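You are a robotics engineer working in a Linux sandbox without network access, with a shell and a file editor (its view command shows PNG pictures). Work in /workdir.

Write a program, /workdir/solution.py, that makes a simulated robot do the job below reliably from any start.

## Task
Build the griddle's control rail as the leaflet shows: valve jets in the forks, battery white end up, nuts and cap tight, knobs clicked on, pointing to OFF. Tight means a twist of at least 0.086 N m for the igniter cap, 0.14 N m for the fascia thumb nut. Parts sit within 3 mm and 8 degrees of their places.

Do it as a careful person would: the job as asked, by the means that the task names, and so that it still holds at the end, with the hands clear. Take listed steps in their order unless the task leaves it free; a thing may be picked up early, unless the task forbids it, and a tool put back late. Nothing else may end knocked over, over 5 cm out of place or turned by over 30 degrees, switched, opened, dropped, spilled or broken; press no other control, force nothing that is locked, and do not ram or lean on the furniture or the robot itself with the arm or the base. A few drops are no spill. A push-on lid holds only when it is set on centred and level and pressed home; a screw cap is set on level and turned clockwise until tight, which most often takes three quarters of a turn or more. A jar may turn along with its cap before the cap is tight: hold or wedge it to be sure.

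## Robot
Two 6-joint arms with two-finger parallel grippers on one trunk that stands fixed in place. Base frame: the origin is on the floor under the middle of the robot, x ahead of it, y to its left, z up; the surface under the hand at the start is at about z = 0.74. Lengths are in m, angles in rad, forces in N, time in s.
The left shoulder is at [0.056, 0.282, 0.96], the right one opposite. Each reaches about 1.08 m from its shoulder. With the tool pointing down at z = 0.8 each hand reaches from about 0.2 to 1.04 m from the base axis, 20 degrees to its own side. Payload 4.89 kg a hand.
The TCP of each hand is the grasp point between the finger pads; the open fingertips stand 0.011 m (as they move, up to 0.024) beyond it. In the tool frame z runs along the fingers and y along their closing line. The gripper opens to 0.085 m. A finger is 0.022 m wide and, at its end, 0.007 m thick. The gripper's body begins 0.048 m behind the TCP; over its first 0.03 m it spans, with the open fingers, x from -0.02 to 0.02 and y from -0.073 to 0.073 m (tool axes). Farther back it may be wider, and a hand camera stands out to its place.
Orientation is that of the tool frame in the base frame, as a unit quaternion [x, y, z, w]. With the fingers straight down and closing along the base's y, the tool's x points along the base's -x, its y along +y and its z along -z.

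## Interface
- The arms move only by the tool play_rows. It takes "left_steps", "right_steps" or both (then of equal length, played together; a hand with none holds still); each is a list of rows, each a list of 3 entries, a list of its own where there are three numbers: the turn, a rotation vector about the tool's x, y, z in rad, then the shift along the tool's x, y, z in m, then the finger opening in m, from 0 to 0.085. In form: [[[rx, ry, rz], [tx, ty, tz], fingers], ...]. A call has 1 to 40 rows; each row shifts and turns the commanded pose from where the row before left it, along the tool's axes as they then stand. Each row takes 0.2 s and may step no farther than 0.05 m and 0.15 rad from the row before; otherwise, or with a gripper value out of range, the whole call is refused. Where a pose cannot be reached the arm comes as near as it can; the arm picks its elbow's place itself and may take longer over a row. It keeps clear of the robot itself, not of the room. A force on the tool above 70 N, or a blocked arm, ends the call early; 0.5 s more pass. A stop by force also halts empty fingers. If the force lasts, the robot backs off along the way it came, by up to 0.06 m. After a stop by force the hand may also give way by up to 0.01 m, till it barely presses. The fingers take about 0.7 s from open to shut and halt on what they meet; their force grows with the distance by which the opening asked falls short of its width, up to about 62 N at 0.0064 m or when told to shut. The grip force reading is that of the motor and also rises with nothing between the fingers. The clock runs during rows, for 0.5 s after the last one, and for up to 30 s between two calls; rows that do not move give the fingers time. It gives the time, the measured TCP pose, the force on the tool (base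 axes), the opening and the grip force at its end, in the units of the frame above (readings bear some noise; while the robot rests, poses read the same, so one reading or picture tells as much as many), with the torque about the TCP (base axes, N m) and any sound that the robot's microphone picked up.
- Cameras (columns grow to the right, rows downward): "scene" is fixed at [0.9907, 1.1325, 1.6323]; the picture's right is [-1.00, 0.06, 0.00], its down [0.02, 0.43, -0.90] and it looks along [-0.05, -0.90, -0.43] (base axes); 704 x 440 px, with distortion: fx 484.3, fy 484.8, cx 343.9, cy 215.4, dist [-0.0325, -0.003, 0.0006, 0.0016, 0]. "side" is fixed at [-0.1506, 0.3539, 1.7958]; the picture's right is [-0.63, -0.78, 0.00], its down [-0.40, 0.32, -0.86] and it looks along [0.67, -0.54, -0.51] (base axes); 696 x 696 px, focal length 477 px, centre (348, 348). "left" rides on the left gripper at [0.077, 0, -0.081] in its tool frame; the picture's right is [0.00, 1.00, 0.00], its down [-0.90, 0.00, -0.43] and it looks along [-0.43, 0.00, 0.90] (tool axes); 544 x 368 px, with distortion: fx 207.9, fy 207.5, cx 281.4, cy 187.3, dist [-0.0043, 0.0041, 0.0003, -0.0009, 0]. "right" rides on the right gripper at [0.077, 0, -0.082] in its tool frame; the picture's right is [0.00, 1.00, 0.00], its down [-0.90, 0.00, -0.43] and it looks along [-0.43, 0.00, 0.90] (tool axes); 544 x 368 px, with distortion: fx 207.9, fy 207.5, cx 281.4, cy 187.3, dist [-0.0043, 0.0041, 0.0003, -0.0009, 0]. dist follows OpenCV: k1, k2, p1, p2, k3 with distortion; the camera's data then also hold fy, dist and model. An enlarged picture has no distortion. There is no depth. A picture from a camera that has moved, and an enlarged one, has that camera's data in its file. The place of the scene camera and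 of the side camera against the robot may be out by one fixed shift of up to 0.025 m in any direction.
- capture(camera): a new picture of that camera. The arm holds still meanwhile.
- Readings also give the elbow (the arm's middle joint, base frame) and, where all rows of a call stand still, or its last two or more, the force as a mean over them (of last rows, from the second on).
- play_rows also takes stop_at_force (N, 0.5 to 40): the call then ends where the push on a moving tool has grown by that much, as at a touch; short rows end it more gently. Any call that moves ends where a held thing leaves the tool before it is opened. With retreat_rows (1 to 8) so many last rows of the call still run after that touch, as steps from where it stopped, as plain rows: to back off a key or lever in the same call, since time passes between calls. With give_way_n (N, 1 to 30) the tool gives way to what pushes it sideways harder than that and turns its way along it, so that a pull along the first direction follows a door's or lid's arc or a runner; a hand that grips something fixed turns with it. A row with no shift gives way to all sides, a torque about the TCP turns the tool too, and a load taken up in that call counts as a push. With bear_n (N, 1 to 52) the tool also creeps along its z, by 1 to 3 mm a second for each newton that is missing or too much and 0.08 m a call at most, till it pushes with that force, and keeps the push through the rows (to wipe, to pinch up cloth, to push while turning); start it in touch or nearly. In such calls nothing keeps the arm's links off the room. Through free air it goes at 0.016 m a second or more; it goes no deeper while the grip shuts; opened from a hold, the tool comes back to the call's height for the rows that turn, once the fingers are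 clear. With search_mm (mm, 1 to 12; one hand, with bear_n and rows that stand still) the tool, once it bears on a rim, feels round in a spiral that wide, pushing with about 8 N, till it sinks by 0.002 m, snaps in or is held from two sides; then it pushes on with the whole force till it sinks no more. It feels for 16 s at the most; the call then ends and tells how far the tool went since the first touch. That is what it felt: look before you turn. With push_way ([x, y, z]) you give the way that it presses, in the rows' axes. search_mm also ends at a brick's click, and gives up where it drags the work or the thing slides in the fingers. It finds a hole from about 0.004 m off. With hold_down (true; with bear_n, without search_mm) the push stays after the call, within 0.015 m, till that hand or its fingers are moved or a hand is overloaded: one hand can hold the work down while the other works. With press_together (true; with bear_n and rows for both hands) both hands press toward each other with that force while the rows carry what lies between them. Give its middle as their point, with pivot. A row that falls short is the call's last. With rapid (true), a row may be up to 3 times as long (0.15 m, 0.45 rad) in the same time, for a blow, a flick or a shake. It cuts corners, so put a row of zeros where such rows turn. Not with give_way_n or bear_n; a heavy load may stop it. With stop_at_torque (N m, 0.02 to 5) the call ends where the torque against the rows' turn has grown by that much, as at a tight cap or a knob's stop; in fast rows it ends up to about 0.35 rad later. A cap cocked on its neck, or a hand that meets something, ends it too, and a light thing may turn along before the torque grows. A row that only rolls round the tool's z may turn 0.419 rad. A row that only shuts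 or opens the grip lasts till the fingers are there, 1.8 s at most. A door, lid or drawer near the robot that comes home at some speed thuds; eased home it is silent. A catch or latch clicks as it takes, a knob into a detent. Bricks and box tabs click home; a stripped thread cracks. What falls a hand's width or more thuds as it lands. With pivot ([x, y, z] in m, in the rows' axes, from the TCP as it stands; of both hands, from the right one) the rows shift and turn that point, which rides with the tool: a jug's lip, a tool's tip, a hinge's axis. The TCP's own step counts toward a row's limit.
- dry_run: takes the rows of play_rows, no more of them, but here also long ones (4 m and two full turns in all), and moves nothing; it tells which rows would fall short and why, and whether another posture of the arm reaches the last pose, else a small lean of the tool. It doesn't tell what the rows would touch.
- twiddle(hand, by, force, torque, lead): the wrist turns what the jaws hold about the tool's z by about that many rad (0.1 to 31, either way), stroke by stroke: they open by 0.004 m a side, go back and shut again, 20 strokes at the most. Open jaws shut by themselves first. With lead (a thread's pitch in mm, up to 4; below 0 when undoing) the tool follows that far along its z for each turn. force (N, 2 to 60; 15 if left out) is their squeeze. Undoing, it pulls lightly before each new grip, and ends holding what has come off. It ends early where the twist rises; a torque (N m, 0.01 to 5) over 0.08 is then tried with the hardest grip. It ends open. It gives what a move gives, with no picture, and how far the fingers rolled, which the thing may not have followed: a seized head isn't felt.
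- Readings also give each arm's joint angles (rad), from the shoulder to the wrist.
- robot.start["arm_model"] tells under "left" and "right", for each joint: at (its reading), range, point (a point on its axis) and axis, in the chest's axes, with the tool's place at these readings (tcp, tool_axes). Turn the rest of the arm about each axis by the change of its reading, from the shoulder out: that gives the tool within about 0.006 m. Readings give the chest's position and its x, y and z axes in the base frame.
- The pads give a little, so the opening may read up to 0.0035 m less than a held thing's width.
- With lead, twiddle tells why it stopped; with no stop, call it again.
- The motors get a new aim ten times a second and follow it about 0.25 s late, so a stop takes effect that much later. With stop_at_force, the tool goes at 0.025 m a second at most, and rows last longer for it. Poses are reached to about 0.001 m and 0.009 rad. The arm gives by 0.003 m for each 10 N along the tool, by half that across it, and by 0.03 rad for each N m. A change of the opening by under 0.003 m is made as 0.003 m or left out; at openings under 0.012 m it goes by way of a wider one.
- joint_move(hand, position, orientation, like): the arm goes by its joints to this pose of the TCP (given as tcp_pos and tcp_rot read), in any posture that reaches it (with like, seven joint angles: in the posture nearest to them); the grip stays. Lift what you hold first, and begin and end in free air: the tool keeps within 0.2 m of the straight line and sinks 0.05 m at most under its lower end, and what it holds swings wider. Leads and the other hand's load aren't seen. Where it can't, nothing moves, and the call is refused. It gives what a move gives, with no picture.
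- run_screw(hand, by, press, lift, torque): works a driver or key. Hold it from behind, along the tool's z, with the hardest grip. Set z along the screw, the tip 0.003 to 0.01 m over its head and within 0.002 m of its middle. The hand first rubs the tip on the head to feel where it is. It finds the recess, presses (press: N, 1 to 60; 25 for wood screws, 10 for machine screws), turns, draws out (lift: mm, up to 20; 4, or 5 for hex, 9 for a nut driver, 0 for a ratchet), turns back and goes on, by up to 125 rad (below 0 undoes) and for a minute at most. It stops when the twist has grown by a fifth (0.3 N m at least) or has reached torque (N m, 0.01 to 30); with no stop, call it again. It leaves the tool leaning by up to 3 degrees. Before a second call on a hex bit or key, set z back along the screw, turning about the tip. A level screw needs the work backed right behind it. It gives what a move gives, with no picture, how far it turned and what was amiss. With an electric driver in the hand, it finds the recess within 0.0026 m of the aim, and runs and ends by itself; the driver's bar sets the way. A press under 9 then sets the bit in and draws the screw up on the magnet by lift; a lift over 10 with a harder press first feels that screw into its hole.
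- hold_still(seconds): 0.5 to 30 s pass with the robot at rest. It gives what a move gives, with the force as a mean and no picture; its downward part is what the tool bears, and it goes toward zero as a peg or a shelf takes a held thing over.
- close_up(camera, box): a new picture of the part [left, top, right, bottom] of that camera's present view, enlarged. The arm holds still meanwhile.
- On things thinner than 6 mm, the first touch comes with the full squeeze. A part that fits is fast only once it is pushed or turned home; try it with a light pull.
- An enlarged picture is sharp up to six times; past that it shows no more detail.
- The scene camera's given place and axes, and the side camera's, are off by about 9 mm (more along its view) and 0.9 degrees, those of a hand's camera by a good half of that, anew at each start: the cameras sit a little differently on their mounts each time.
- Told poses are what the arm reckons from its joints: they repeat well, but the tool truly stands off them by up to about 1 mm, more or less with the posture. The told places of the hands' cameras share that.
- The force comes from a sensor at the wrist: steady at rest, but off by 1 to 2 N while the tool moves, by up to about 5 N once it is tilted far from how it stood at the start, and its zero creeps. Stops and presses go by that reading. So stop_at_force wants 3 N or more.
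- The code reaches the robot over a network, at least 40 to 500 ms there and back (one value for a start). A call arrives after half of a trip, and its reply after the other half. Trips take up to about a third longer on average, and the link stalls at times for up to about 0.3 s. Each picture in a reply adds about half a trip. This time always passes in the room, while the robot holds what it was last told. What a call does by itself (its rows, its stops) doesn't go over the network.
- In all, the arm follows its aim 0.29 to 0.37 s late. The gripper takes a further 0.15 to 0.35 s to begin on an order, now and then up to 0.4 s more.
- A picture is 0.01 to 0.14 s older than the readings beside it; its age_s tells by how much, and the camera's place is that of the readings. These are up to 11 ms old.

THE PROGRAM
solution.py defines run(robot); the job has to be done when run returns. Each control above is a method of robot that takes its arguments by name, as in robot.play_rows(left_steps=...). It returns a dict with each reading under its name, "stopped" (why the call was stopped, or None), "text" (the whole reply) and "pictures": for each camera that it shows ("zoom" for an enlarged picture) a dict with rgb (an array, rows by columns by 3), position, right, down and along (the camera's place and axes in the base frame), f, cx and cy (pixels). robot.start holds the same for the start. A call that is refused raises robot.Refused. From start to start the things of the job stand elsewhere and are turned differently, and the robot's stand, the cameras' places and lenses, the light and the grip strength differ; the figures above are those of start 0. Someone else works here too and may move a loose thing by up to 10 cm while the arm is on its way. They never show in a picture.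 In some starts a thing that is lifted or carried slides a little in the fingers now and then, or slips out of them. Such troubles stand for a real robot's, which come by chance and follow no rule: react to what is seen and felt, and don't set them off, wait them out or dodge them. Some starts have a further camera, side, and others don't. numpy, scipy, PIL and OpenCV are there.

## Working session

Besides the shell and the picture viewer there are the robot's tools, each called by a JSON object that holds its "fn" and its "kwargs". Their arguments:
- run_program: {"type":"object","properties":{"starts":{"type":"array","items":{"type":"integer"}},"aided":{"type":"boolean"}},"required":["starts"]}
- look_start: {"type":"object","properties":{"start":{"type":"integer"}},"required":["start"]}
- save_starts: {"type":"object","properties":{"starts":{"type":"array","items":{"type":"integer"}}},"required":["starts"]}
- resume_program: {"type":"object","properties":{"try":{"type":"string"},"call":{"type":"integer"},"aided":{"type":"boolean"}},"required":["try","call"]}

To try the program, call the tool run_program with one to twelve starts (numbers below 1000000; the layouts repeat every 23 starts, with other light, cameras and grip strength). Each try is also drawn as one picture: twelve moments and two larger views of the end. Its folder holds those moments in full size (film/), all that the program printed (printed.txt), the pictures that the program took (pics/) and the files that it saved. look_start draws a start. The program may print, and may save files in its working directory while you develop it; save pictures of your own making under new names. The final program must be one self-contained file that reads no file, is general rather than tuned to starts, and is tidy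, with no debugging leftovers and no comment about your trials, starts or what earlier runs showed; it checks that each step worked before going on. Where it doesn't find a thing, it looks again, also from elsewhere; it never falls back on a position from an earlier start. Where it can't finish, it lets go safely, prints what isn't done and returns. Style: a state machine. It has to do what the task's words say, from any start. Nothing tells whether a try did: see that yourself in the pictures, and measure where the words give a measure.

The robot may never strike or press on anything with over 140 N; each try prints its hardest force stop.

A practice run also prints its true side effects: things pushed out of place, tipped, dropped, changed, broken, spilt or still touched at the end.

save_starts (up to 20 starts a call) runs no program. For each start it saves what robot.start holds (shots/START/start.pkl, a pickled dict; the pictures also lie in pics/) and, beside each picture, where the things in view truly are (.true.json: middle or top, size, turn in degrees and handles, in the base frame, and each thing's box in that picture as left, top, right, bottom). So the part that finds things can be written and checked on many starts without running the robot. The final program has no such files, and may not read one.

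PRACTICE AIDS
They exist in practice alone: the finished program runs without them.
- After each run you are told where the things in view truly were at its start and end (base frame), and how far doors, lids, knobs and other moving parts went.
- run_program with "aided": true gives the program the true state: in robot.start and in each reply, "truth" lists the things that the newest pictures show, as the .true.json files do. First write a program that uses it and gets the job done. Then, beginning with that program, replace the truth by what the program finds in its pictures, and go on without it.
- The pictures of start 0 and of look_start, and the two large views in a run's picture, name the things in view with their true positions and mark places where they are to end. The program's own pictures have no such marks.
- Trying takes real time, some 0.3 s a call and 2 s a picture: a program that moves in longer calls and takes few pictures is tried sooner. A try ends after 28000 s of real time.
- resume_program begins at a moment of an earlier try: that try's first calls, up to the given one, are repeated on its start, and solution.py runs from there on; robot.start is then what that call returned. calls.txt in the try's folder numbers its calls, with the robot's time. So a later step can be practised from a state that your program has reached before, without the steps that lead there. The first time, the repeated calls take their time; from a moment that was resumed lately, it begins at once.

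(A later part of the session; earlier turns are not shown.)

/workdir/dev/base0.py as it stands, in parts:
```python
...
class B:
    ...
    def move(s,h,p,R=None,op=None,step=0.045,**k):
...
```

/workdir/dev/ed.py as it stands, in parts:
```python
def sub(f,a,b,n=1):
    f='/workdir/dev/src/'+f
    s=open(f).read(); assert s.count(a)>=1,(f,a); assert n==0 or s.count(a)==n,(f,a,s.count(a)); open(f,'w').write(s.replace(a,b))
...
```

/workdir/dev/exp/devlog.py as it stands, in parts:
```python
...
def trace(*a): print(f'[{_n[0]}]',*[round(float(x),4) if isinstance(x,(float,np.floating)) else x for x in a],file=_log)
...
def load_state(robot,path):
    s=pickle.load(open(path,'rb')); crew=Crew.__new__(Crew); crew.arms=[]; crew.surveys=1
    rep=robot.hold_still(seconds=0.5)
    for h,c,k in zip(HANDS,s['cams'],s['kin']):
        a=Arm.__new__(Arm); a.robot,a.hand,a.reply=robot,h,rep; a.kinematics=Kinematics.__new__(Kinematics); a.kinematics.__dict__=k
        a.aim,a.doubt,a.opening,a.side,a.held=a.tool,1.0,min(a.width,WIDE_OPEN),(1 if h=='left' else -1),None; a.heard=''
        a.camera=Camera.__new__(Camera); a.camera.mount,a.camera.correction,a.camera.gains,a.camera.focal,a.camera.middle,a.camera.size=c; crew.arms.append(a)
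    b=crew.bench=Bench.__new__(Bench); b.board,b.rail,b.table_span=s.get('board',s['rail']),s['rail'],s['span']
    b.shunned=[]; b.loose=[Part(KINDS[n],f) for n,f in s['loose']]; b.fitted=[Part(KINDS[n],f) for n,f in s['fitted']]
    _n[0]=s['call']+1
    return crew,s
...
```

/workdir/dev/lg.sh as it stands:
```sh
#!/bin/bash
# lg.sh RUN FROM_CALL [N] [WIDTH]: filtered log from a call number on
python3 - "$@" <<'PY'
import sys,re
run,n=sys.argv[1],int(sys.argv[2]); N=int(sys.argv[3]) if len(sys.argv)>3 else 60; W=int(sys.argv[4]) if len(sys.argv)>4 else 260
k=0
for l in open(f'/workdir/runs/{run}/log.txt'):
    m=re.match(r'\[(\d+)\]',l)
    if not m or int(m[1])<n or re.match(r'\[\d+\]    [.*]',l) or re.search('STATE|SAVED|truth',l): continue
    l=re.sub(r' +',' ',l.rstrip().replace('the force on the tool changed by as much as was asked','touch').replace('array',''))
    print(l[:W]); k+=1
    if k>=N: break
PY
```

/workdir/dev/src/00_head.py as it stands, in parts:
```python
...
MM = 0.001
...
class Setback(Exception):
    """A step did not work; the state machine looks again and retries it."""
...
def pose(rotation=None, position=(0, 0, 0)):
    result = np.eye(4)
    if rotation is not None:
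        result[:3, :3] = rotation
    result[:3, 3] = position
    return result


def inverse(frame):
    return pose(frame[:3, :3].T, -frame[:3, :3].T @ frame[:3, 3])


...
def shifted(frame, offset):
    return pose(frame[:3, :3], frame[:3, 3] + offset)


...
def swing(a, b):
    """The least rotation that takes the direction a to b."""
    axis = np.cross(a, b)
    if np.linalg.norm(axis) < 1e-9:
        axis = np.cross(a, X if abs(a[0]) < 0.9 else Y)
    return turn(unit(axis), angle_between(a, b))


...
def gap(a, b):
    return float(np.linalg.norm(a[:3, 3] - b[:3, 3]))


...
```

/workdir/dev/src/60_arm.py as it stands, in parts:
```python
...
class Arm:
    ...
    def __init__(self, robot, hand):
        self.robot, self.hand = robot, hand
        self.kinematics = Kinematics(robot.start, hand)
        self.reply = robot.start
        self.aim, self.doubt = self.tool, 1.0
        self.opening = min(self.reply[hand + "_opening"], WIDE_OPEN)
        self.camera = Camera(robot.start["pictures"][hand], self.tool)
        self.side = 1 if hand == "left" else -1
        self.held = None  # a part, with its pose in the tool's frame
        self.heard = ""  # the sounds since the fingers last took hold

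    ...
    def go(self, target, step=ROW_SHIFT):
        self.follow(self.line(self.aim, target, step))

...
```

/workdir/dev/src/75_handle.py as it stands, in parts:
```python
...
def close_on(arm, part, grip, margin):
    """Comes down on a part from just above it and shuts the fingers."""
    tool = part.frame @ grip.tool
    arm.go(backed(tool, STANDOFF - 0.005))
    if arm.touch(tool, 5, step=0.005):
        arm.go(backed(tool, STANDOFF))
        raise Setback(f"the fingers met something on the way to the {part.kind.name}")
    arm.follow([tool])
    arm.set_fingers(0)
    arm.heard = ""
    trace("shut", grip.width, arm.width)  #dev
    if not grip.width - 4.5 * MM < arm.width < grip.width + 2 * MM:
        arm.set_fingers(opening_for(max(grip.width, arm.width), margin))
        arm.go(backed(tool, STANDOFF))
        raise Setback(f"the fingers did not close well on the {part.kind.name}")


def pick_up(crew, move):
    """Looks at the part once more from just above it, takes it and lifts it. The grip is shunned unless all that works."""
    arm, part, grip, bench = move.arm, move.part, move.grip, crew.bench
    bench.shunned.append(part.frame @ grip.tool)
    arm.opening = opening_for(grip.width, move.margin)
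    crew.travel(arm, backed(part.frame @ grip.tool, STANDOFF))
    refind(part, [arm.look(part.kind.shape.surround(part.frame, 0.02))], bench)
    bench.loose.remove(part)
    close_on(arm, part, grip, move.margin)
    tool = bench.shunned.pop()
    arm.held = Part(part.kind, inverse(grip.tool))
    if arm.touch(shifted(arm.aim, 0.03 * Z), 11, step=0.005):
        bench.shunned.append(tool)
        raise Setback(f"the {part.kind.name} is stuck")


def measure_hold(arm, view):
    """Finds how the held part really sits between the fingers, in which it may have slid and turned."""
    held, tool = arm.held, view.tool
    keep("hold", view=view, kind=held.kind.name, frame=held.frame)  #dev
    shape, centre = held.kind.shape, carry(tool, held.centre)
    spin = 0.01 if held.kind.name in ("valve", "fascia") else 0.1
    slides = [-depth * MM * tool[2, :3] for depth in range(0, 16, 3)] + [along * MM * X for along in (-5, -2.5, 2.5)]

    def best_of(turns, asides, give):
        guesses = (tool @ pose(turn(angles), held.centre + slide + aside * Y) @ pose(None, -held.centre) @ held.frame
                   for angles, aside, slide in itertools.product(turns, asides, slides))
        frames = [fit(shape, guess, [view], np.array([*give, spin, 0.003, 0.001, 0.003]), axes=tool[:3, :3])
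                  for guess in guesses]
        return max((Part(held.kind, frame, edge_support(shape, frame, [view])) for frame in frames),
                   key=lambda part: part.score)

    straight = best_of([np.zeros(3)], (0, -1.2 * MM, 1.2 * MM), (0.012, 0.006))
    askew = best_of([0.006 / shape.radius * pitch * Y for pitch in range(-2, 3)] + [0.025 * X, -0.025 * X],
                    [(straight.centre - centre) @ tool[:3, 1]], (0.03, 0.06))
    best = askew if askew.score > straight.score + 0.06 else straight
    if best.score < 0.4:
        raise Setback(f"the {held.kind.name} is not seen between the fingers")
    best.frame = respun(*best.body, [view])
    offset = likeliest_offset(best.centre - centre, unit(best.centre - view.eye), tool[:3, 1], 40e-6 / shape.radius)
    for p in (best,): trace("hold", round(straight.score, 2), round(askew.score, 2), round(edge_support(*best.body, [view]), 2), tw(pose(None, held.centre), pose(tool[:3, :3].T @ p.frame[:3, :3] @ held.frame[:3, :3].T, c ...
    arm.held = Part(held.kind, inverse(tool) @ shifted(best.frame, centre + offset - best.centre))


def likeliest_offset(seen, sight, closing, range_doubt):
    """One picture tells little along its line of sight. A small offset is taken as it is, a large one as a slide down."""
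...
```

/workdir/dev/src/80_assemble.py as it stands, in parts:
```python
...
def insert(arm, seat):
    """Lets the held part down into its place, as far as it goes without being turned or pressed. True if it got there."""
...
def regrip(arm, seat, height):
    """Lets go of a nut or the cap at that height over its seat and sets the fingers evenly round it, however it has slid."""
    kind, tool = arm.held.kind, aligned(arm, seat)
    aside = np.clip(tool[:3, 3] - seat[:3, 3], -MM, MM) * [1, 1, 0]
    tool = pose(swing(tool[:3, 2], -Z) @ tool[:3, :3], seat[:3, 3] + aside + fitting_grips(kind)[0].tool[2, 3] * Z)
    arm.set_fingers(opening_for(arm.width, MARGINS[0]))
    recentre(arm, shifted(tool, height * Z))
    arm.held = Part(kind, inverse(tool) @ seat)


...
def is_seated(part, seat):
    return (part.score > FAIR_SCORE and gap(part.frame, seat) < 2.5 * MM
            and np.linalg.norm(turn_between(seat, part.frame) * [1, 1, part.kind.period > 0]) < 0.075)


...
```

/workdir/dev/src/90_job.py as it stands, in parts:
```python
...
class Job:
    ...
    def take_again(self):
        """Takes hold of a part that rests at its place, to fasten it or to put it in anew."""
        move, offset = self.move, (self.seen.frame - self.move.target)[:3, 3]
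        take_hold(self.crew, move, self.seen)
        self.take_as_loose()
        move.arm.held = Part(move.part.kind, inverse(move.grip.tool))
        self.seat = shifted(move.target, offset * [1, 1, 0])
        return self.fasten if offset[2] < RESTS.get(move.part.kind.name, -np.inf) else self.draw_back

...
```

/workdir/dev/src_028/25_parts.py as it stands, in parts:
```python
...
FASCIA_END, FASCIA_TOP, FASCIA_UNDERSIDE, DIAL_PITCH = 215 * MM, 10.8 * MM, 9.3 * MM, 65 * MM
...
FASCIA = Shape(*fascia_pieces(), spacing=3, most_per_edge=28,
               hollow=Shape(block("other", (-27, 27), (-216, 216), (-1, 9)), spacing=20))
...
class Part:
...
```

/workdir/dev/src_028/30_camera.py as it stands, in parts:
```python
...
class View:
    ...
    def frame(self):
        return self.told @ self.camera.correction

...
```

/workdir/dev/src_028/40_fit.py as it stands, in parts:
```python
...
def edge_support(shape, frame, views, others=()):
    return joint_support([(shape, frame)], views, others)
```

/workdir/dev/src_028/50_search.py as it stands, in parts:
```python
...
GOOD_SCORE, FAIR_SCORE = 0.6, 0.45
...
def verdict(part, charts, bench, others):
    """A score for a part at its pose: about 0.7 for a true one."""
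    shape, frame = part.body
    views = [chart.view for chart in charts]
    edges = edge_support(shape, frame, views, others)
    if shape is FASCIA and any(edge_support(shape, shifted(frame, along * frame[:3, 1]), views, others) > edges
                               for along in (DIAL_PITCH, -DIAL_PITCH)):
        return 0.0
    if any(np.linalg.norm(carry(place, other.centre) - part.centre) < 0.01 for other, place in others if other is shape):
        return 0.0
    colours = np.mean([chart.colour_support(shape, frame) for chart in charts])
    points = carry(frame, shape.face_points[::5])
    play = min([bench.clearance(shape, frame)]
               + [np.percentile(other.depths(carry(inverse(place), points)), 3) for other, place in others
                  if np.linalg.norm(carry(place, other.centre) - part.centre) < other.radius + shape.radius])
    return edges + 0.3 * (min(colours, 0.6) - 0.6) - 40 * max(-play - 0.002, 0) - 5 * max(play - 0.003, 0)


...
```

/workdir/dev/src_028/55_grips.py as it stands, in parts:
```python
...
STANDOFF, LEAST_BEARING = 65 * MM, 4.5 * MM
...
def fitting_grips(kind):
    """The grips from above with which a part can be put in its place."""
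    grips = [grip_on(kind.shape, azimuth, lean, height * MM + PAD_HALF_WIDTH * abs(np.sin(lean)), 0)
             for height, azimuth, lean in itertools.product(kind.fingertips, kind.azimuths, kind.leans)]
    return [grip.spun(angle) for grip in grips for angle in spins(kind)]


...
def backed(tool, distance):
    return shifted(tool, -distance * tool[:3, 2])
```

```bash
cd /workdir/dev; python3 - <<'EOF'
import sys; sys.path.insert(0,'/workdir/dev')
from ed import *
sub('50_search.py','''    if shape is FASCIA and any(edge_support(shape, shifted(frame, along * frame[:3, 1]), views, others) > edges
                               for along in (DIAL_PITCH, -DIAL_PITCH)):
        return 0.0
''','''    if shape is FASCIA:  # its edges say enough, unless it may be mistaken by one dial
        return edges * all(edge_support(shape, shifted(frame, along * frame[:3, 1]), views, others) < edges
                           for along in (DIAL_PITCH, -DIAL_PITCH))
''')
sub('80_assemble.py','''    return (part.score > FAIR_SCORE and gap(part.frame, seat) < 2.5 * MM
            and np''','''    offset = (part.frame - seat)[:3, 3]
    return (part.score > FAIR_SCORE and np.linalg.norm(offset[:2]) < 2.5 * MM and abs(offset[2]) < 3.5 * MM
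            and np''')
EOF
grep -h "after " ../runs/028*/log.txt ../runs/033*/log.txt | python3 -c "
import sys,re,numpy as np
A=np.array([[float(x) for x in re.findall(r'-?\d+\.?\d*',l.split('after')[1])] for l in sys.stdin if re.search(r'\] after ',l)])
A=A[A[:,0]>0.45]
print(len(A)); print(np.percentile(A,[0,1,5,50,95,99,100],axis=0).round(2))
print(A[np.argsort(-np.abs(A[:,6]))[:8]])
"; ./lg.sh 033_start113 1 16 300; grep -n "height (9.41" -B14 -A12 ../runs/033_start113/log.txt | grep -v "    \. " | cut -c1-240
```

```text
341
[[ 0.71 -0.21 -0.32 -7.23 -1.3  -0.89 -0.79]
 [ 0.71 -0.18 -0.25 -2.06 -0.82 -0.76 -0.69]
 [ 0.73 -0.13 -0.18 -0.85 -0.56 -0.58 -0.47]
 [ 0.8   0.04  0.   -0.03  0.04  0.06  0.36]
 [ 0.88  0.27  0.22  1.23  0.64  0.7   1.63]
 [ 0.9   0.37  0.31  2.17  1.09  1.08  2.6 ]
 [ 0.91  0.41  0.38  2.98  1.2   1.16  2.67]]
[[ 0.87 -0.03 -0.21 -0.06  0.16  0.24  2.67]
 [ 0.87  0.04 -0.27 -0.01 -0.11  0.64  2.62]
 [ 0.87 -0.07 -0.17 -0.03  0.17  0.28  2.61]
 [ 0.87  0.03 -0.19 -0.   -0.2   0.69  2.61]
 [ 0.87  0.01 -0.23 -0.23  0.29  0.68  2.58]
 [ 0.85  0.01 -0.09  0.16  0.36 -0.22  2.51]
 [ 0.9  -0.07 -0.13 -0.21  0.34  0.97  2.51]
 [ 0.89 -0.11 -0.16  0.02  0.72 -0.47  2.42]]
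[12] rough 0.5983
[26] gauge right [ 0.8463 -0.1145 0.7483] [ 0.8467 -0.1033 0.7483] [0.46 0.38 0.79 0.6 0.49 0.69 0.46] [0.001 0.0029 0.0164]
[26] SETBACK the rail was not seen clearly
[27] > hold_still r {'seconds': 0.5} [ 808.8 -272.2 886. ] F [ 1.1 -0.9 0. ] M [0.12 0.16 0.17] w 0.0853
[40] rough 0.8311
[54] gauge right [ 0.8459 -0.1153 0.7516] [ 0.846 -0.1166 0.7516] [0.77 0.77 0.78 0.78 0.77 0.71 0.77] [0.0005 0.0056 0.0131]
[69] gauge left [ 0.8453 -0.1157 0.7531] [ 0.8461 -0.1118 0.7531] [0.82 0.75 0.75 0.73 0.79 0.69 0.78] [0.0002 0.0035 0. ]
[69] fascia matches [0.39]
[74] inspect [ 0.6624 -0.3358 0.7524] ['knob'] knob [ 657.1 -339.1 753.1] yaw 151.1 tilt 0.0 s 0.82
[78] inspect [ 0.7228 -0.4414 0.7644] ['knob'] knob [ 718.2 -439.2 764.8] yaw 176.6 tilt 0.0 s 0.80
[78] inspect [ 0.7031 -0.4221 0.7644] ['nut', 'barrel', 'cap'] none
[82] inspect [ 0.8347 -0.5146 0.7644] ['knob'] knob [ 840.2 -518.5 765.4] yaw -7.1 tilt 0.0 s 0.81
[82] inspect [ 0.8344 -0.4894 0.7644] ['nut'] none
[86] inspect [ 0.9007 -0.4201 0.7644] ['knob'] knob [ 907.8 -419.9 765. ] yaw -85.8 tilt 0.0 s 0.79
[90] inspect [ 0.6541 -0.1563 0.7524] ['nut', 'battery'] battery [ 670. -154.4 746.7] yaw -180.0 tilt 90.5 s 0.89
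[94] inspect [ 0.7021 -0.0753 0.7644] ['cap'] cap [704.7 -74.4 766.2] yaw -36.3 tilt 0.0 s 0.88
695-[418]    * close_up right t=None
696-[418] hold 0.89 0.89 0.89 [ 0.14 -0.08  0.45 -0.48 -0.07  0.78] [ 0.01 -0.06  0.12]
697-[418] track 0.79 [-0.   -0.   -0.    0.22  0.08 -0.01]
698-[418] counterpart [ 0.   -0.    0.    0.1   0.14  0.  ]
699-[418] STATE insert
703-[422]    > 11 r {'stop_at_force': 4} [ 846.6 -115.   873.7] F [-0.4 -0.1 -0.4] M [0.02 0.   0.  ] w 0.0289 stopped in row 7 (right hand): the force on the tool changed by as much as was asked
704-[422] touch (9.64, array([0.35, 0.29]), array([ 0.18,  0.31, -0.71]))
705-[423]    > 6 r {'bear_n': 10} [ 846.5 -115.   873.5] F [-2.2 -0.8 10. ] M [-0.03  0.17 -0.01] w 0.0289 
706-[424]    * close_up right t=None
707-[424] hold 0.89 0.89 0.89 [ 0.14 -0.01  0.63 -0.25  0.    0.32] [-0.04  0.    0.02]
708:[424] height (9.41, array([0.3 , 0.22]), array([-0.  ,  0.13, -1.35]))
709-[425]    > 3 r {'bear_n': 10, 'search_mm': 4} [ 846.  -117.7  868.4] F [-0.6  2.1  6.2] M [0.1  0.02 0.  ] w 0.0289 the right tool went since the first touch: [-0.0001, -0.0028, 0.0001]
710-[426]    > 6 r {'bear_n': 10} [ 845.9 -117.5  868.4] F [-1.   1.6  9.3] M [0.05 0.03 0.  ] w 0.0289 
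711-[426] height (4.33, array([-0.12, -1.36]), array([ 1.71,  0.74, -0.77]))
712-[427]    > 6 r {'bear_n': 2} [ 845.9 -117.7  868.5] F [0.3 2.5 2.8] M [ 0.12 -0.05  0.01] w 0.0289 
713-[427] STATE fasten
716-[430]    > twiddle r {'by': np.float64(18.84955592153876), 'force': 15, 'torque': 0.086, 'lead': 2.0} [ 845.9 -115.1  863.5] F [-0.2 -0.2 -0.5] M [0.03 0.01 0.  ] w 0.0435 fingers rolled: 12.444 | strokes: 7 | stopped: the twist at the 
718-[431] twiddled (0.86, array([-0.13, -0.13]), array([-0.18, -0.14,  0.12])) 0.0
```

```bash
cd /workdir/dev; cat src/45_rail.py src/48_bench.py
```

```text
# --------------------------------------------------------------------------
# Finding the board and the rail, and measuring the cameras against them
# --------------------------------------------------------------------------

class Grid:
    """A level grid over the bench, on which pictures are laid side by side."""

    def __init__(self, frame, x_span, y_span, pitch):
        self.pitch = pitch
        self.local = np.stack(np.meshgrid(np.arange(*x_span, pitch), np.arange(*y_span, pitch), [0.0],
                                          indexing="ij"), axis=-1)[:, :, 0]
        self.points = carry(frame, self.local)

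    def lay(self, view, image):
        """An image of the view, of any size, as it falls on the grid, and the cells that it shows."""
        pixels, _ = view.project(self.points)
        inside = np.all((pixels > 1) & (pixels < view.size - 2), axis=-1)
        hidden = View.sample(cv2.dilate(view.outlines(view.blockers), np.ones((9, 9), np.uint8)), pixels)
        return View.sample(image, (pixels + 0.5) * image.shape[1] / view.size[0] - 0.5), inside & (hidden == 0)

    def mosaic(self, views, images):
        laid = [self.lay(view, image.astype(np.float32)) for view, image in zip(views, images)]
        return sum(image * shown for image, shown in laid) / np.maximum(sum(shown for _, shown in laid), 1)

    def best_fit(self, image, pattern, reach, yaws):
        """The match and the pose at which a pattern, a function of its own x and y, fits an image on the grid best."""
        half = int(reach / self.pitch)
        x, y = np.mgrid[-half:half + 1, -half:half + 1] * self.pitch
        best = -np.inf, None
        for yaw in yaws:
            kernel = pattern(x * np.cos(yaw) + y * np.sin(yaw), y * np.cos(yaw) - x * np.sin(yaw)).astype(np.float32)
            match = cv2.filter2D(image.astype(np.float32), -1, kernel / np.abs(kernel).sum(),
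                                 borderType=cv2.BORDER_CONSTANT)
            if match.max() > best[0]:
                best = float(match.max()), pose(turn(Z, yaw), self.points.reshape(-1, 3)[match.argmax()])
        return best


def disc(radius):
    size = 2 * max(1, int(round(radius))) + 1
    return cv2.getStructuringElement(cv2.MORPH_ELLIPSE, (size, size))


def within(x, y, spans, margin=0.0):
    (x_low, x_high), (y_low, y_high) = np.array(spans) * MM
    return (x > x_low - margin) & (x < x_high + margin) & (y > y_low - margin) & (y < y_high + margin)


def off_sockets(x, y):
    return np.min([np.hypot(x, y - socket * MM) for socket in SOCKETS], axis=0)


def find_board(views, table):
    """The board's rough pose. It is a grey oblong on warmer wood."""
    grid = Grid(pose(None, (0, 0, table + BOARD_HEIGHT)), (0.4, 1.25), (-0.9, 0.9), 0.005)
    colours = {view: colours_of(view.rgb) for view in views}
    coolest = {}
    for camera in {view.camera for view in views}:
        laid = [grid.lay(view, colours[view]) for view in views if view.camera is camera]
        lit = np.concatenate([image[shown & (image[..., 2] > -0.4)] for image, shown in laid])
        coolest[camera] = np.percentile(lit[:, 0] - lit[:, 1], 10)
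    grey = [np.clip(1.5 - (colours[view] @ [1, -1, 0] - coolest[view.camera]) / 0.16, -1, 1) for view in views]
    match, frame = grid.best_fit(
        grid.mosaic(views, grey),
        lambda x, y: 2.0 * within(x, y, BOARD_SPAN) - within(x, y, BOARD_SPAN, 0.04) - within(x, y, BOARD_SPAN, -0.04),
        0.52, np.radians(np.arange(-30, 31, 2)))
    if match < 0.4:
        raise Setback("the board was not found")
    return frame


def balance(camera, views, board):
    """Sets a camera's gains so that the board looks neutral."""
    grid = Grid(board, *np.array(BOARD_SPAN) * 0.9 * MM, 0.005)
    laid = [grid.lay(view, view.rgb) for view in views if view.camera is camera]
    camera.gains = BOARD_GREY / np.median(np.concatenate([rgb[shown] for rgb, shown in laid]), axis=0)


def find_bar(views, board):
    """The bare rail's rough pose, by its long dark bar with the four brass sockets."""
    top, spans = 45 * MM, ((-16, 16), (-210, 210))
    grid = Grid(shifted(board, top * Z), (-0.2, 0.22), (-0.45, 0.45), 0.003)
    colours = [colours_of(view.balanced()) for view in views]
    dark = grid.mosaic(views, [np.clip(-image[..., 2] / 0.3, 0, 1) for image in colours])
    warm = grid.mosaic(views, [np.clip(image @ [1, -1, 0] / 0.4 - 0.2, 0, 1) for image in colours])
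    brass = cv2.morphologyEx(warm, cv2.MORPH_TOPHAT, disc(6))

    def pattern(x, y):
        bar, around = within(x, y, spans) - 2.5 * (off_sockets(x, y) < 0.012), within(x, y, spans, 0.015)
        return bar - around * bar.sum() / around.sum()

    match, frame = grid.best_fit(dark - 2 * brass, pattern, 0.24, np.radians(np.arange(-50, 51, 1)))
    trace("bar", match, tw(np.eye(4), frame))  #dev
    if match < 0.12:
        raise Setback("the rail was not found")
    return shifted(frame, -top * Z)


MOUNT_SLACK = slack(0.012, 0.012, 0.005, 0.008)
RAIL_SLACK = slack(0.001, 0.03, 0.02, 0.01)
LEVEL_MOTIONS = [2, 3, 4]


def calibrate(board, rail, views, reaches):
    """Refines the poses of the board and the rail and the mounts of the views' cameras together.

    The unknowns are a twist of the rail with the board, a level one of the board alone, and one for each camera.
    """
    cameras = list(dict.fromkeys(view.camera for view in views))
    spreads = np.concatenate([RAIL_SLACK, RAIL_SLACK[LEVEL_MOTIONS]] + [MOUNT_SLACK] * len(cameras))
    for reach in reaches:
        terms = []
        for view, (shape, frame) in itertools.product(views, ((RAIL, rail), (MAT, board))):
            match = Edges.of(shape, frame, view, [(RAIL, rail)] * (shape is MAT)).seek(reach * MM)
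            rates = [match.rates(rail), match.rates(board)[:, LEVEL_MOTIONS] * (shape is MAT)]
            rates += [-match.rates(view.frame) * (camera is view.camera) for camera in cameras]
            terms.append((match, np.hstack(rates)))
        so_far = np.concatenate([turn_between(np.eye(4), rail) * [1, 1, 0], np.zeros(6)] + [
            np.r_[turn_between(np.eye(4), camera.correction), camera.correction[:3, 3]] for camera in cameras])
        change = robust_step(terms, so_far, spreads, reach)
        board = rail @ twisted(change[:6]) @ inverse(rail) @ board @ twisted(np.r_[0, 0, change[6:9], 0])
        rail = rail @ twisted(change[:6])
        for camera, twist in zip(cameras, change[9:].reshape(-1, 6)):
            camera.correction = camera.correction @ twisted(twist)
    return board, rail


def measure_camera(board, rail, views):
    """Calibrates one camera. Only the views of a leaning tool tell its depth along the tool from the rail's height."""
    camera = views[0].camera
    leaning = [view for view in views if view.tool[2, 2] > -0.99]
    board, rail = calibrate(board, rail, [view for view in views if view not in leaning], (12, 9, 6, 4, 3, 2, 1.3, 1))
    level = camera.correction

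    def sink(depth):
        camera.correction = shifted(level, depth * camera.mount[2, :3])
        return shifted(board, -depth * Z), shifted(rail, -depth * Z)

    depth = max(np.arange(-24, 25) * MM, key=lambda depth: edge_support(RAIL, sink(depth)[1], leaning))
    return calibrate(*sink(depth), views, (2, 1.5, 1, 0.8, 0.6, 0.6))


# --------------------------------------------------------------------------
# The bench: what is known to be where
# --------------------------------------------------------------------------

class Bench:
    """The table, the board with the rail, and the parts found so far."""

    def __init__(self, board, rail, views):
        self.board, self.rail = board, rail
        self.loose, self.fitted = [], []
        self.shunned = []  # tool poses at which a grip has failed
        self.table_span = self._table_span(views)

    def _table_span(self, views):
        grid = Grid(shifted(self.board, -BOARD_HEIGHT * Z), (-0.4, 0.21), (-0.9, 0.9), 0.004)
        x, y = grid.local[..., 0], grid.local[..., 1]
        top = within(x, y, BOARD_SPAN, 0.012)
        for view in views:
            colours, shown = grid.lay(view, colours_of(view.balanced()))
            alike = likeness(colours)
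            top |= shown & (alike[MATERIALS.index("wood")] > alike[MATERIALS.index("other")] + 2.5)
        rows = ndimage.binary_closing(top[:, np.abs(y[0]) < 0.4].mean(axis=1) > 0.5, iterations=2)
        columns = ndimage.binary_closing(top[np.abs(x[:, 0]) < 0.14].mean(axis=0) > 0.4, iterations=2)
        spans = []
        for inside, places in ((rows, x[:, 0]), (columns, y[0])):
            runs, _ = ndimage.label(inside)
            run = places[runs == runs[np.abs(places).argmin()]]
            spans.append((run.min() / MM, run.max() / MM))
        return spans

    @property
    def level(self):
        return self.board[2, 3]

    def local(self, points):
        return carry(inverse(self.board), points)

    def over(self, spans, points, margin):
        local = self.local(points)
        return within(local[..., 0], local[..., 1], spans, margin)

    def on_board(self, points, margin=0.0):
        return self.over(BOARD_SPAN, points, margin)

    def on_table(self, points, margin=0.0):
        return self.over(self.table_span, points, margin)

    def ground(self, points, margin=0.0):
        return self.level - BOARD_HEIGHT * ~self.on_board(points, margin)

    def clearance(self, shape, frame):
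        """How far a shape floats above the table or the board."""
        points = carry(frame, np.vstack([shape.corners, shape.edge_points]))
        return float(np.min(points[:, 2] - self.ground(points, -MM)))

    def shuns(self, tool):
        return any(gap(tool, failed) < 6 * MM and np.abs(np.diag(failed[:3, :3].T @ tool[:3, :3])).min() > 0.9
                   for failed in self.shunned)

    def bodies(self, without=()):
        """Everything that stands on the table or the board, as shapes with their poses."""
        return ([(RAIL, self.rail), (STANDS, self.board)]
                + [part.body for part in self.loose + self.fitted if part not in without])

    def assembly(self):
        return [(RAIL, self.rail)] + [part.body for part in self.fitted]

    def move_assembly(self, motion):
        """Takes note that the rail, which only stands on the board, has slid with all that is on it."""
        rail = flattened(motion @ self.rail, self.level)
        for part in self.fitted:
            part.frame = rail @ inverse(self.rail) @ part.frame
        self.rail = rail

    def missing(self, kind):
        return max(len(kind.places) - sum(part.kind is kind for part in self.loose + self.fitted), 0)

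    def admit(self, doubtful):
        """Makes up for missing parts with the likeliest of some doubtful ones; a failed grip there counts against one."""
        def likelihood(part):
            return part.score - 0.05 * sum(np.linalg.norm(tool[:3, 3] - part.centre) < 0.04 for tool in self.shunned)

        for part in sorted(doubtful, key=likelihood, reverse=True):
            if self.missing(part.kind) and all(np.linalg.norm(part.centre - other.centre) > 0.012 for other in self.loose):
                self.loose.append(part)

    def open_seats(self, kind):
        seats = [self.rail @ pose(None, (0, y * MM, z * MM)) for y, z in kind.places]
        return [seat for seat in seats if not any(part.kind is kind and gap(part.frame, seat) < 0.02
                                                  for part in self.fitted)]
```

```bash
cd /workdir/dev; python3 - <<'EOF'
import sys; sys.path.insert(0,'/workdir/dev')
from ed import *
sub('60_arm.py','''        self.heard = ""  # the sounds''','''        self.off_centre = 0.0  # how far along the tool's y the camera shows the middle between the fingers
        self.heard = ""  # the sounds''')
sub('75_handle.py','''    tool = part.frame @ grip.tool
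    arm.go(backed(tool, STANDOFF - 0.005))''','''    tool = part.frame @ grip.tool @ pose(None, -arm.off_centre * Y)
    arm.go(backed(tool, STANDOFF - 0.005))''')
sub('75_handle.py','''        raise Setback(f"the fingers did not close well on the {part.kind.name}")
''','''        raise Setback(f"the fingers did not close well on the {part.kind.name}")
    arm.held = Part(part.kind, inverse(tool) @ part.frame)
''')
sub('75_handle.py','''    tool = bench.shunned.pop()
    arm.held = Part(part.kind, inverse(grip.tool))
''','''    tool = bench.shunned.pop()
''')
sub('75_handle.py','''    arm.held = Part(held.kind, inverse(tool) @ shifted(best.frame, centre + offset - best.centre))
''','''    arm.held = Part(held.kind, inverse(tool) @ shifted(best.frame, centre + offset - best.centre))
    arm.off_centre = np.clip(arm.off_centre + 0.6 * offset @ tool[:3, 1], -1.5 * MM, 1.5 * MM)
    trace("off centre", arm.hand, 1000 * arm.off_centre)  #dev
''')
sub('90_job.py','''        move.arm.held = Part(move.part.kind, inverse(move.grip.tool))
''','')
sub('80_assemble.py','''    aside = np.clip(tool[:3, 3] - seat[:3, 3], -MM, MM) * [1, 1, 0]
    tool = pose(swing(tool[:3, 2], -Z) @ tool[:3, :3], seat[:3, 3] + aside + fitting_grips(kind)[0].tool[2, 3] * Z)
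''','''    tool = pose(swing(tool[:3, 2], -Z) @ tool[:3, :3], seat[:3, 3] + fitting_grips(kind)[0].tool[2, 3] * Z)
    tool = tool @ pose(None, -arm.off_centre * Y)
''')
EOF
sed -i "s/a.heard=''/a.heard=''; a.off_centre=0.0/" exp/devlog.py; grep -n "def regrip" -A12 src/80_assemble.py; cat src/55_grips.py
```

```text
123:def regrip(arm, seat, height):
124-    """Lets go of a nut or the cap at that height over its seat and sets the fingers evenly round it, however it has slid."""
125-    kind, tool = arm.held.kind, aligned(arm, seat)
126-    tool = pose(swing(tool[:3, 2], -Z) @ tool[:3, :3], seat[:3, 3] + fitting_grips(kind)[0].tool[2, 3] * Z)
127-    tool = tool @ pose(None, -arm.off_centre * Y)
128-    arm.set_fingers(opening_for(arm.width, MARGINS[0]))
129-    recentre(arm, shifted(tool, height * Z))
130-    arm.held = Part(kind, inverse(tool) @ seat)
131-
132-
133-def tighten(arm, upright, wanted):
134-    """Turns on with the hardest grip until the wrist feels the wanted twist. Returns the most that it felt."""
135-    opening, twists = arm.opening, []

# --------------------------------------------------------------------------
# Grips, and the room they need
# --------------------------------------------------------------------------

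PAD_HALF_WIDTH, PAD_LENGTH, PALM_DEPTH = 11 * MM, 38 * MM, 66 * MM
STANDOFF, LEAST_BEARING = 65 * MM, 4.5 * MM
KNUCKLE = Shape(Solid(0.068 * sphere_points(40), "other", False), spacing=20)


@dataclass(frozen=True, eq=False)
class Grip:
    """The tool's pose in a part's frame, the width held, and the length over which the pads bear."""
    tool: np.ndarray
    width: float
    bearing: float

    def spun(self, angle):
        return Grip(pose(turn(Z, angle)) @ self.tool, self.width, self.bearing)


def grip_at(shape, rotation, tips):
    """The grip with the tool so turned and the fingertips on both sides of a point, or None if it would not hold."""
    x, y, z = ((shape.face_points - tips) @ rotation).T
    between = (np.abs(x) < PAD_HALF_WIDTH + MM) & (z < MM)
    if not between.any() or z.min() < -PALM_DEPTH:
        return None
    edges = y[between].min(), y[between].max()
    on_pad = (np.abs(x) < PAD_HALF_WIDTH - 1.5 * MM) & (z < -1.5 * MM) & (z > -PAD_LENGTH)
    facing = shape.face_normals @ rotation[:, 1]
    contacts = [np.column_stack([x, z])[on_pad & (np.abs(y - edge) < 0.35 * MM) & (side * facing > 0.96)]
                for side, edge in zip((-1, 1), edges)]
    if min(map(len, contacts)) < 3 or np.linalg.norm(contacts[0].mean(axis=0) - contacts[1].mean(axis=0)) > 3 * MM:
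        return None
    width = edges[1] - edges[0]
    origin = tips + rotation @ [0, np.mean(edges), -fingertip(width)]
    return Grip(pose(rotation, origin), width, min(np.linalg.norm(np.ptp(c, axis=0)) for c in contacts))


def grip_on(shape, azimuth, tilt, height, bite, aside=0.0):
    """The grip across a part's axis whose fingertips reach by bite past the axis at that height, or None."""
    rotation = turn(Z, azimuth) @ TOOL_DOWN @ turn(Y, tilt)
    return grip_at(shape, rotation, height * Z + rotation @ [-aside, 0, bite])


def spins(kind):
    """The turns about its axis under which a part stays the same."""
    return np.arange(0, 2 * np.pi - 0.01, kind.period or np.pi / 12)


@functools.cache
def fitting_grips(kind):
    """The grips from above with which a part can be put in its place."""
    grips = [grip_on(kind.shape, azimuth, lean, height * MM + PAD_HALF_WIDTH * abs(np.sin(lean)), 0)
             for height, azimuth, lean in itertools.product(kind.fingertips, kind.azimuths, kind.leans)]
    return [grip.spun(angle) for grip in grips for angle in spins(kind)]


@functools.cache
def all_grips(kind):
    """Grips from every side, for turning a part over or bringing it nearer, and their poses as one array."""
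    top = kind.shape.corners[:, 2].max()
    grips = []
    for azimuth in np.arange(0, kind.period - 0.01, np.pi / 12) if kind.period else [0.0]:
        for tilt in np.radians(np.arange(-180, 180, 15)):
            for height, bite, aside in itertools.product((0.3, 0.5, 0.7), (0.5, 3.5, 7, 12), (-5.5, 0, 5.5)):
                grip = grip_on(kind.shape, azimuth, tilt, height * top, bite * MM, aside * MM)
                if grip and grip.bearing > LEAST_BEARING:
                    grips.append(grip)
    grips = fitting_grips(kind) + [grip.spun(angle) for grip in grips for angle in spins(kind)]
    return grips, np.array([grip.tool for grip in grips])


def makeshift_grips(part):
    """Grips on any two opposite faces of a part as it lies, the most upright first."""
    shape, down = part.kind.shape, -part.frame[2, :3]
    walls = np.flatnonzero(np.abs(shape.face_normals @ down) < 0.5)
    for lean, index in itertools.product(np.radians((0, 15, -15, 30, -30, 45, -45)), walls[::len(walls) // 400 + 1]):
        across = shape.face_normals[index]
        along = turn(across, lean) @ unit(down - across * (down @ across))
        grip = grip_at(shape, np.column_stack([np.cross(across, along), across, along]),
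                       shape.face_points[index] + 2.5 * MM * along)
        if grip and grip.bearing > LEAST_BEARING:
            yield grip


class Room:
    """The free space over the bench. The leaflet leans back from just behind the board."""

    LEAFLET_FOOT, LEAFLET_SLOPE, LEAFLET_HEIGHT = 0.205, 0.45, 0.27

    def __init__(self, bench, without=()):
        self.bench = bench
        self.screens = [(shape, inverse(frame)) for shape, frame in bench.bodies(without) if shape in (RAIL, FASCIA)]
        self.points = np.vstack([carry(frame, np.vstack([shape.face_points, shape.edge_points]))
                                 for shape, frame in bench.bodies(without)])
        self.points = self.points[np.argsort(self.points[:, 2])]

    def above_ground(self, points):
        """The least distance of points from the table, the board and the leaflet."""
        local = self.bench.local(points)
        leaflet = np.maximum.reduce([self.LEAFLET_FOOT + self.LEAFLET_SLOPE * (local[:, 2] + BOARD_HEIGHT) - local[:, 0],
                                     local[:, 2] - self.LEAFLET_HEIGHT, np.abs(local[:, 1]) - 0.32])
        return float(min(np.min(points[:, 2] - self.bench.ground(points, 3.5 * MM)), leaflet.min()))

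    def off_things(self, shape, frame, enough):
        """The distance of a shape from the things on the bench, up to what is enough."""
        corners = carry(frame, shape.corners)
        near = self.points[np.searchsorted(self.points[:, 2], corners[:, 2].min() - enough):]
        near = near[(near[:, 1] > corners[:, 1].min() - enough) & (near[:, 1] < corners[:, 1].max() + enough)]
        local = carry(inverse(frame), near)
        local = local[np.all((local > shape.corners.min(axis=0) - enough) & (local < shape.corners.max(axis=0) + enough),
                             axis=1)]
        return float(shape.depths(local).min(initial=enough))

    def spares_wrist(self, arm, tool):
        return all(self.above_ground(knuckle[None]) > KNUCKLE.radius
                   and self.off_things(KNUCKLE, pose(None, knuckle), MM) >= MM
                   for knuckle in arm.kinematics.knuckles(tool))

    def clears(self, shape, frame, margin):
        return self.above_ground(carry(frame, shape.corners)) > margin and self.off_things(shape, frame, margin) >= margin

    def shows(self, arm, tool, point):
        """Whether the rail and the fascia leave the hand's camera a clear view of a point."""
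        eye = carry(tool, arm.camera.mount[:3, 3])
        points = ball(point + 0.02 * unit(eye - point), 0.008)
        return all(shape.hides(carry(back, points), carry(back, eye)).mean() < 0.2 for shape, back in self.screens)

    def holds(self, shape, frame):
        """Whether a part can be set down at a pose."""
        return self.bench.clearance(shape, frame) > -MM and self.off_things(shape, frame, 0.01) >= 0.01

    def admits(self, arm, tool, width, margin):
        """Whether the gripper can come to a pose, see and close on something of that width there, and lift it."""
        shut, opened = gripper_shape(width), gripper_shape(opening_for(width, margin))
        standoff, lifted, tips = backed(tool, STANDOFF), shifted(tool, 0.03 * Z), carry(tool, fingertip(width) * Z)
        way_in = [shifted(standoff, 0.06 * Z), shifted(standoff, 0.03 * Z), standoff, blend(standoff, tool, 0.5)]
        return (not self.bench.shuns(tool)
                and self.above_ground(carry(tool, shut.corners)) > 1.2 * MM
                and self.above_ground(carry(tool, opened.corners[opened.corners[:, 2] < 0])) > 3 * MM + margin
                and arm.kinematics.reaches(tool, standoff, lifted)
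                and self.spares_wrist(arm, tool) and self.off_things(opened, tool, margin) >= margin
                and all(self.clears(shut, shifted(tool, height * Z), MM) for height in (0, 0.03, 0.06))
                and all(self.clears(opened, frame, margin) for frame in way_in)
                and self.shows(arm, standoff, tips) and self.shows(arm, lifted, tips + 0.03 * Z))

    def takes_shut(self, arm, tool, margin):
        """Whether the gripper, shut and empty, keeps clear of the things and off the ground at a pose."""
        shut = gripper_shape(0)
        return (arm.kinematics.reaches(tool) and self.above_ground(carry(tool, shut.corners)) > 0.5 * MM
                and self.above_ground(carry(tool, shut.corners[shut.corners[:, 2] < 0])) > margin
                and self.off_things(shut, tool, margin) >= margin and self.spares_wrist(arm, tool))

    def passes(self, arm, tool, margin):
        """Whether the hand, with what it holds, keeps clear of everything at a pose."""
        return (arm.kinematics.reaches(tool) and self.spares_wrist(arm, tool)
                and all(self.clears(*body, margin) for body in arm.bodies(tool)))

    def spots(self):
        """Places on the table or the board, no farther off than the rail, and how far round each it is free and level."""
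        bench = self.bench
        points = Grid(bench.board, (-0.2, 0.02), (-0.6, 0.52), 0.0125).points.reshape(-1, 3)
        points = points[bench.on_table(points, -0.055)]
        points[:, 2] = bench.ground(points)
        level = sum(4 * MM * (bench.on_board(points, -reach) == bench.on_board(points, reach))
                    for reach in np.arange(4, 61, 4) * MM)
        return points, np.minimum(level, cKDTree(self.points[::3, :2]).query(points[:, :2])[0])


def opening_for(width, margin):
    return min(width + 2 * (margin + 1.5 * MM), WIDE_OPEN)


def backed(tool, distance):
    return shifted(tool, -distance * tool[:3, 2])
```

```bash
cd /workdir/runs; for d in 02[4-8]_* 033_*; do grep -H "slipped\|not seen between" $d/printed.txt; done | sed 's/printed.txt://' | cut -c1-140; ls -d 02[4-8]_* 033_* | wc -l; cd ../dev; cat src/70_plan.py
```

```text
024_start31/pick: the valve slipped from the fingers
024_start36/set_down: the valve slipped from the fingers
024_start37/line_up: the barrel slipped from the fingers
024_start50/set_down: the barrel slipped from the fingers
024_start50/pick: the nut slipped from the fingers
024_start50/line_up: the knob slipped from the fingers
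024_start50/set_down: the knob slipped from the fingers
026_start30/set_down: the valve slipped from the fingers
026_start36/pick: the nut slipped from the fingers
026_start37/line_up: the valve slipped from the fingers
026_start42/line_up: the valve slipped from the fingers
026_start45/set_down: the nut is not seen between the fingers
026_start45/set_down: the nut is not seen between the fingers
026_start45/set_down: the nut is not seen between the fingers
026_start45/set_down: the nut is not seen between the fingers
027_start65/set_down: the valve slipped from the fingers
028_start33/line_up: the valve slipped from the fingers
028_start47/line_up: the valve slipped from the fingers
028_start54/pick: the valve slipped from the fingers
028_start54/fasten: the nut slipped from the fingers
028_start73/line_up: the valve slipped from the fingers
028_start73/line_up: the knob slipped from the fingers
033_start104/draw_back: the fascia slipped from the fingers
033_start104/recover: the fascia slipped from the fingers
033_start104/line_up: the knob slipped from the fingers
033_start104/line_up: the knob slipped from the fingers
033_start111/pick: the valve slipped from the fingers
033_start114/set_down: the knob slipped from the fingers
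033_start114/set_down: the knob slipped from the fingers
49

# --------------------------------------------------------------------------
# Planning how a part gets from where it lies to its place
# --------------------------------------------------------------------------

MARGINS = (4 * MM, 2.5 * MM, 1.2 * MM)
STEEPEST = np.radians(62)
HOVER, EASY_REACH = 22 * MM, 0.89


@dataclass
class Move:
    """One pick and one put: to the part's place, or to a spot from which that is easier."""
    arm: Arm
    part: Part
    grip: Grip
    target: np.ndarray
    margin: float
    final: bool


def lean_of(tool):
    return angle_between(tool[:3, 2], -Z)


def strain(arm, tool):
    """How awkward a pose is: leaning, the wrist rolled far, the camera turned away from the robot."""
    return lean_of(tool) + 0.1 * abs(arm.kinematics.roll(tool)) + 0.1 * tool[0, 0]


class Planner:
    """Plans the next move of one part. With another part given, it only gets out of that one's way."""

    def __init__(self, crew, part, in_way_of=None, ignored=()):
        self.crew, self.part, self.kind, self.in_way_of = crew, part, part.kind, in_way_of
        self.room = Room(crew.bench, without=[part, *ignored])
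        self.seats = crew.bench.open_seats(part.kind)

    @functools.cache
    def put(self, arm, seat, grip):
        """The easiest of a seat's equal poses at which the arm can put the part with that grip, or None."""
        targets = [self.seats[seat] @ pose(turn(Z, angle)) for angle in spins(self.kind)]
        targets = [target for target in targets if arm.kinematics.reaches(
            target @ grip.tool, shifted(target @ grip.tool, (self.kind.entry + HOVER) * Z))]
        for target in sorted(targets, key=lambda target: strain(arm, target @ grip.tool)):
            if self.room.admits(arm, shifted(target @ grip.tool, self.kind.drop * Z), grip.width, MARGINS[-1]):
                return target
        return None

    def placers(self):
        """The arms that can put the part in a seat."""
        return [arm for arm in self.crew.arms if any(self.put(arm, seat, grip) is not None
                for seat in range(len(self.seats)) for grip in fitting_grips(self.kind))]

    def remoteness(self, point):
        return min((np.linalg.norm((point - arm.kinematics.base)[:2]) for arm in self.placers), default=0)

    def direct(self, frame, margin):
        """The move from that pose straight to a seat, or None."""
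        side = frame[1, 3]
        takes = {arm: sorted((grip for grip in fitting_grips(self.kind) if lean_of(frame @ grip.tool) < STEEPEST
                              and arm.kinematics.reaches(frame @ grip.tool)),
                             key=lambda grip: strain(arm, frame @ grip.tool) - 100 * grip.bearing)
                 for arm in self.placers}
        admitted = functools.cache(lambda arm, grip: self.room.admits(arm, frame @ grip.tool, grip.width, margin))
        for seat in sorted(range(len(self.seats)), key=lambda seat: -abs(self.seats[seat][1, 3] - side)):
            for arm in sorted(takes, key=lambda arm: -arm.side * (side + self.seats[seat][1, 3])):
                for grip in takes[arm]:
                    if self.put(arm, seat, grip) is not None and admitted(arm, grip):
                        return Move(arm, self.part, grip, self.put(arm, seat, grip), margin, True)
        return None

    def rest(self, grip, tilt):
        """The pose in which the held part is set down at a tilt, before any turn about the vertical."""
        across = grip.tool[:3, 1]
        side = np.cross(across, Z)
        side *= -1 if side @ grip.tool[:3, 2] > 0 else 1
        up = np.sin(tilt) * side + np.cos(tilt) * Z
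        rest = pose(np.array([np.cross(across, up), across, up]) if tilt else None)
        return shifted(rest, -self.kind.shape.lowest(rest) * Z)

    def firm_grips(self, arm, frame, margin, tilt):
        """Grips that the arm can take at that pose, with the rest that each leads to; the best first, one of a sort."""
        grips, tools = all_grips(self.kind)
        ways = tools[:, :3, 2]
        now = np.arccos(np.clip(-ways @ frame[2, :3], -1, 1))
        then = np.arccos(np.clip(np.hypot(ways[:, 0], ways[:, 1]) * np.sin(tilt) - ways[:, 2] * np.cos(tilt), -1, 1))
        askew = np.abs(tools[:, :3, 1] @ frame[2, :3])
        usable = (np.maximum(now, then) < STEEPEST) & (askew < 0.5)
        costs = (np.maximum(now, then) + 0.2 * (now + then) + (askew > 0.3)
                 - 60 * np.minimum([grip.bearing for grip in grips], 0.012))
        sorts = set()
        for index in np.flatnonzero(usable)[np.argsort(costs[usable], kind="stable")]:
            grip = grips[index]
            sort = tuple(np.round(grip.tool[:3, ::2], 1).ravel())
            if sort not in sorts and self.room.admits(arm, frame @ grip.tool, grip.width, margin):
                rest = self.rest(grip, tilt)
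                lacking = 2 * MM - gripper_shape(grip.width).lowest(rest @ grip.tool)
                if lacking < (3 * MM if self.kind.name == "nut" else 0):
                    sorts.add(sort)
                    yield grip, shifted(rest, max(lacking, 0) * Z)

    def set_downs(self, arm, grip, rest):
        """Poses on free spots at which the held part can be set down, a few to a spot and turned well apart."""
        held = self.part.frame @ grip.tool
        rest = shifted(rest, -carry(rest, self.kind.shape.centre) * [1, 1, 0])
        for spot in self.spots:
            frames = {yaw: pose(turn(Z, yaw), spot) @ rest for yaw in np.arange(0, 6.28, np.pi / 6)}
            costs = {yaw: strain(arm, frame @ grip.tool) + 0.1 * np.linalg.norm(turn_between(held, frame @ grip.tool))
                     for yaw, frame in frames.items() if arm.kinematics.reaches(frame @ grip.tool)}
            taken = []
            for yaw in sorted(costs, key=costs.get):
                if (all(abs(wrap(yaw - other)) > 1.4 for other in taken) and self.room.holds(self.kind.shape, frames[yaw])
                        and self.room.admits(arm, frames[yaw] @ grip.tool, grip.width, MARGINS[0])):
                    taken.append(yaw)
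                    yield frames[yaw]

    def spots(self):
        """Free spots, well apart; first the roomy ones on the way to a seat, in easy reach and far from the table's edge."""
        spots, free = self.room.spots()
        radius = self.kind.shape.radius
        usable = (free > 0.4 * radius + 0.012) & (self.in_way_of.distances(spots) > 0.1 if self.in_way_of else True)
        spots, cramped = spots[usable], np.maximum(radius + 0.012 - free[usable], 0)
        costs = (np.linalg.norm(spots - self.part.centre, axis=1)
                 + np.min([np.linalg.norm(spots - seat[:3, 3], axis=1) for seat in self.seats], axis=0)
                 + 25 * cramped + 0.1 * ~self.crew.bench.on_board(spots, -0.035)
                 + [self.remoteness(spot) > EASY_REACH for spot in spots])
        chosen = []
        for spot in spots[np.argsort(costs)]:
            if all(np.linalg.norm(spot - other) > 0.024 for other in chosen):
                chosen.append(spot)
        return chosen

    def staged(self, margin, tilt, wanted, tries):
        """The move to a spot at which the part, let go at that tilt, comes to rest in a way that is wanted."""
        for arm in sorted(self.crew.arms, key=lambda arm: -arm.side * self.part.centre[1]):
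            for grip, rest in itertools.islice(self.firm_grips(arm, self.part.frame, margin, tilt), 4):
                for target in itertools.islice(self.set_downs(arm, grip, rest), tries):
                    if wanted(righted(self.kind.shape, target)):
                        return Move(arm, self.part, grip, target, margin, False)
        return None

    def can_stand_up(self, frame):
        """Whether the part, if it lay at about that pose, could be stood up in one move."""
        return all(any(next(self.firm_grips(arm, shifted(frame, offset), MARGINS[0], tilt), None)
                       for tilt in self.kind.standing for arm in self.crew.arms)
                   for offset in (0.008 * (X + Y), -0.008 * (X + Y)))

    def rescued(self, margin):
        """The move that takes the part, just as it lies, to a spot with more room round it."""
        shape, frame = self.part.body
        takes = ((arm, grip) for grip in makeshift_grips(self.part) for arm in self.crew.arms
                 if self.room.admits(arm, frame @ grip.tool, grip.width, margin))
        for arm, grip in itertools.islice(takes, 4):
            lowest = min(shape.lowest(frame), gripper_shape(grip.width).lowest(frame @ grip.tool) - 2 * MM)
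            for target in itertools.islice(self.set_downs(arm, grip, shifted(frame, -lowest * Z)), 100):
                if gap(target, frame) > 0.04 and self.room.off_things(shape, target, 0.045) >= 0.045:
                    return Move(arm, self.part, grip, target, margin, False)
        return None

    def options(self):
        """Moves, or None where there is no such move, from the best sort to the worst."""
        part = self.part
        if not self.in_way_of:
            yield from (self.direct(part.frame, margin) for margin in MARGINS)
        if self.kind.name == "fascia":
            yield plan_haul(self)
            return
        ways = list(itertools.product(MARGINS, self.kind.standing))
        yield from (self.staged(*way, lambda frame: self.direct(frame, MARGINS[0]), 18) for way in ways)
        if part.tilt > 0.1 or self.in_way_of:
            yield from (self.staged(*way, lambda frame: True, 1) for way in ways)
        if part.tilt > 1.2:
            yield from (self.staged(margin, self.kind.lying, self.can_stand_up, 16) for margin in MARGINS)
        yield from (self.rescued(margin) for margin in MARGINS)

    def next_move(self):
        return next(filter(None, self.options()), None)


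def plan_step(crew, kind):
    """The next move for any loose part of a kind; where all are hemmed in, one that takes a neighbour away."""
    bench = crew.bench
    parts = sorted((part for part in bench.loose if part.kind is kind), key=lambda part: (part.tilt > 0.1, -part.score))
    for part in parts:
        if move := Planner(crew, part).next_move():
            return move
    for part in parts:
        distances = {other: part.distances(other.centre[None])[0] for other in bench.loose
                     if other is not part and other.kind.name != "fascia"}
        near = sorted((other for other in distances if distances[other] < (0.2 if kind.name == "fascia" else 0.08)),
                      key=distances.get)
        for count, other in enumerate(near, 1):
            if Planner(crew, part, ignored=near[:count]).next_move():
                if move := Planner(crew, other, in_way_of=part).next_move():
                    return move
    bench.shunned.clear()
    bench.loose = [other for other in bench.loose if all(part.distances(other.centre[None])[0] > 0.04 for part in parts)]
    raise Setback(f"there is no way to take a {kind.name}" if parts else f"no loose {kind.name} is known")
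```

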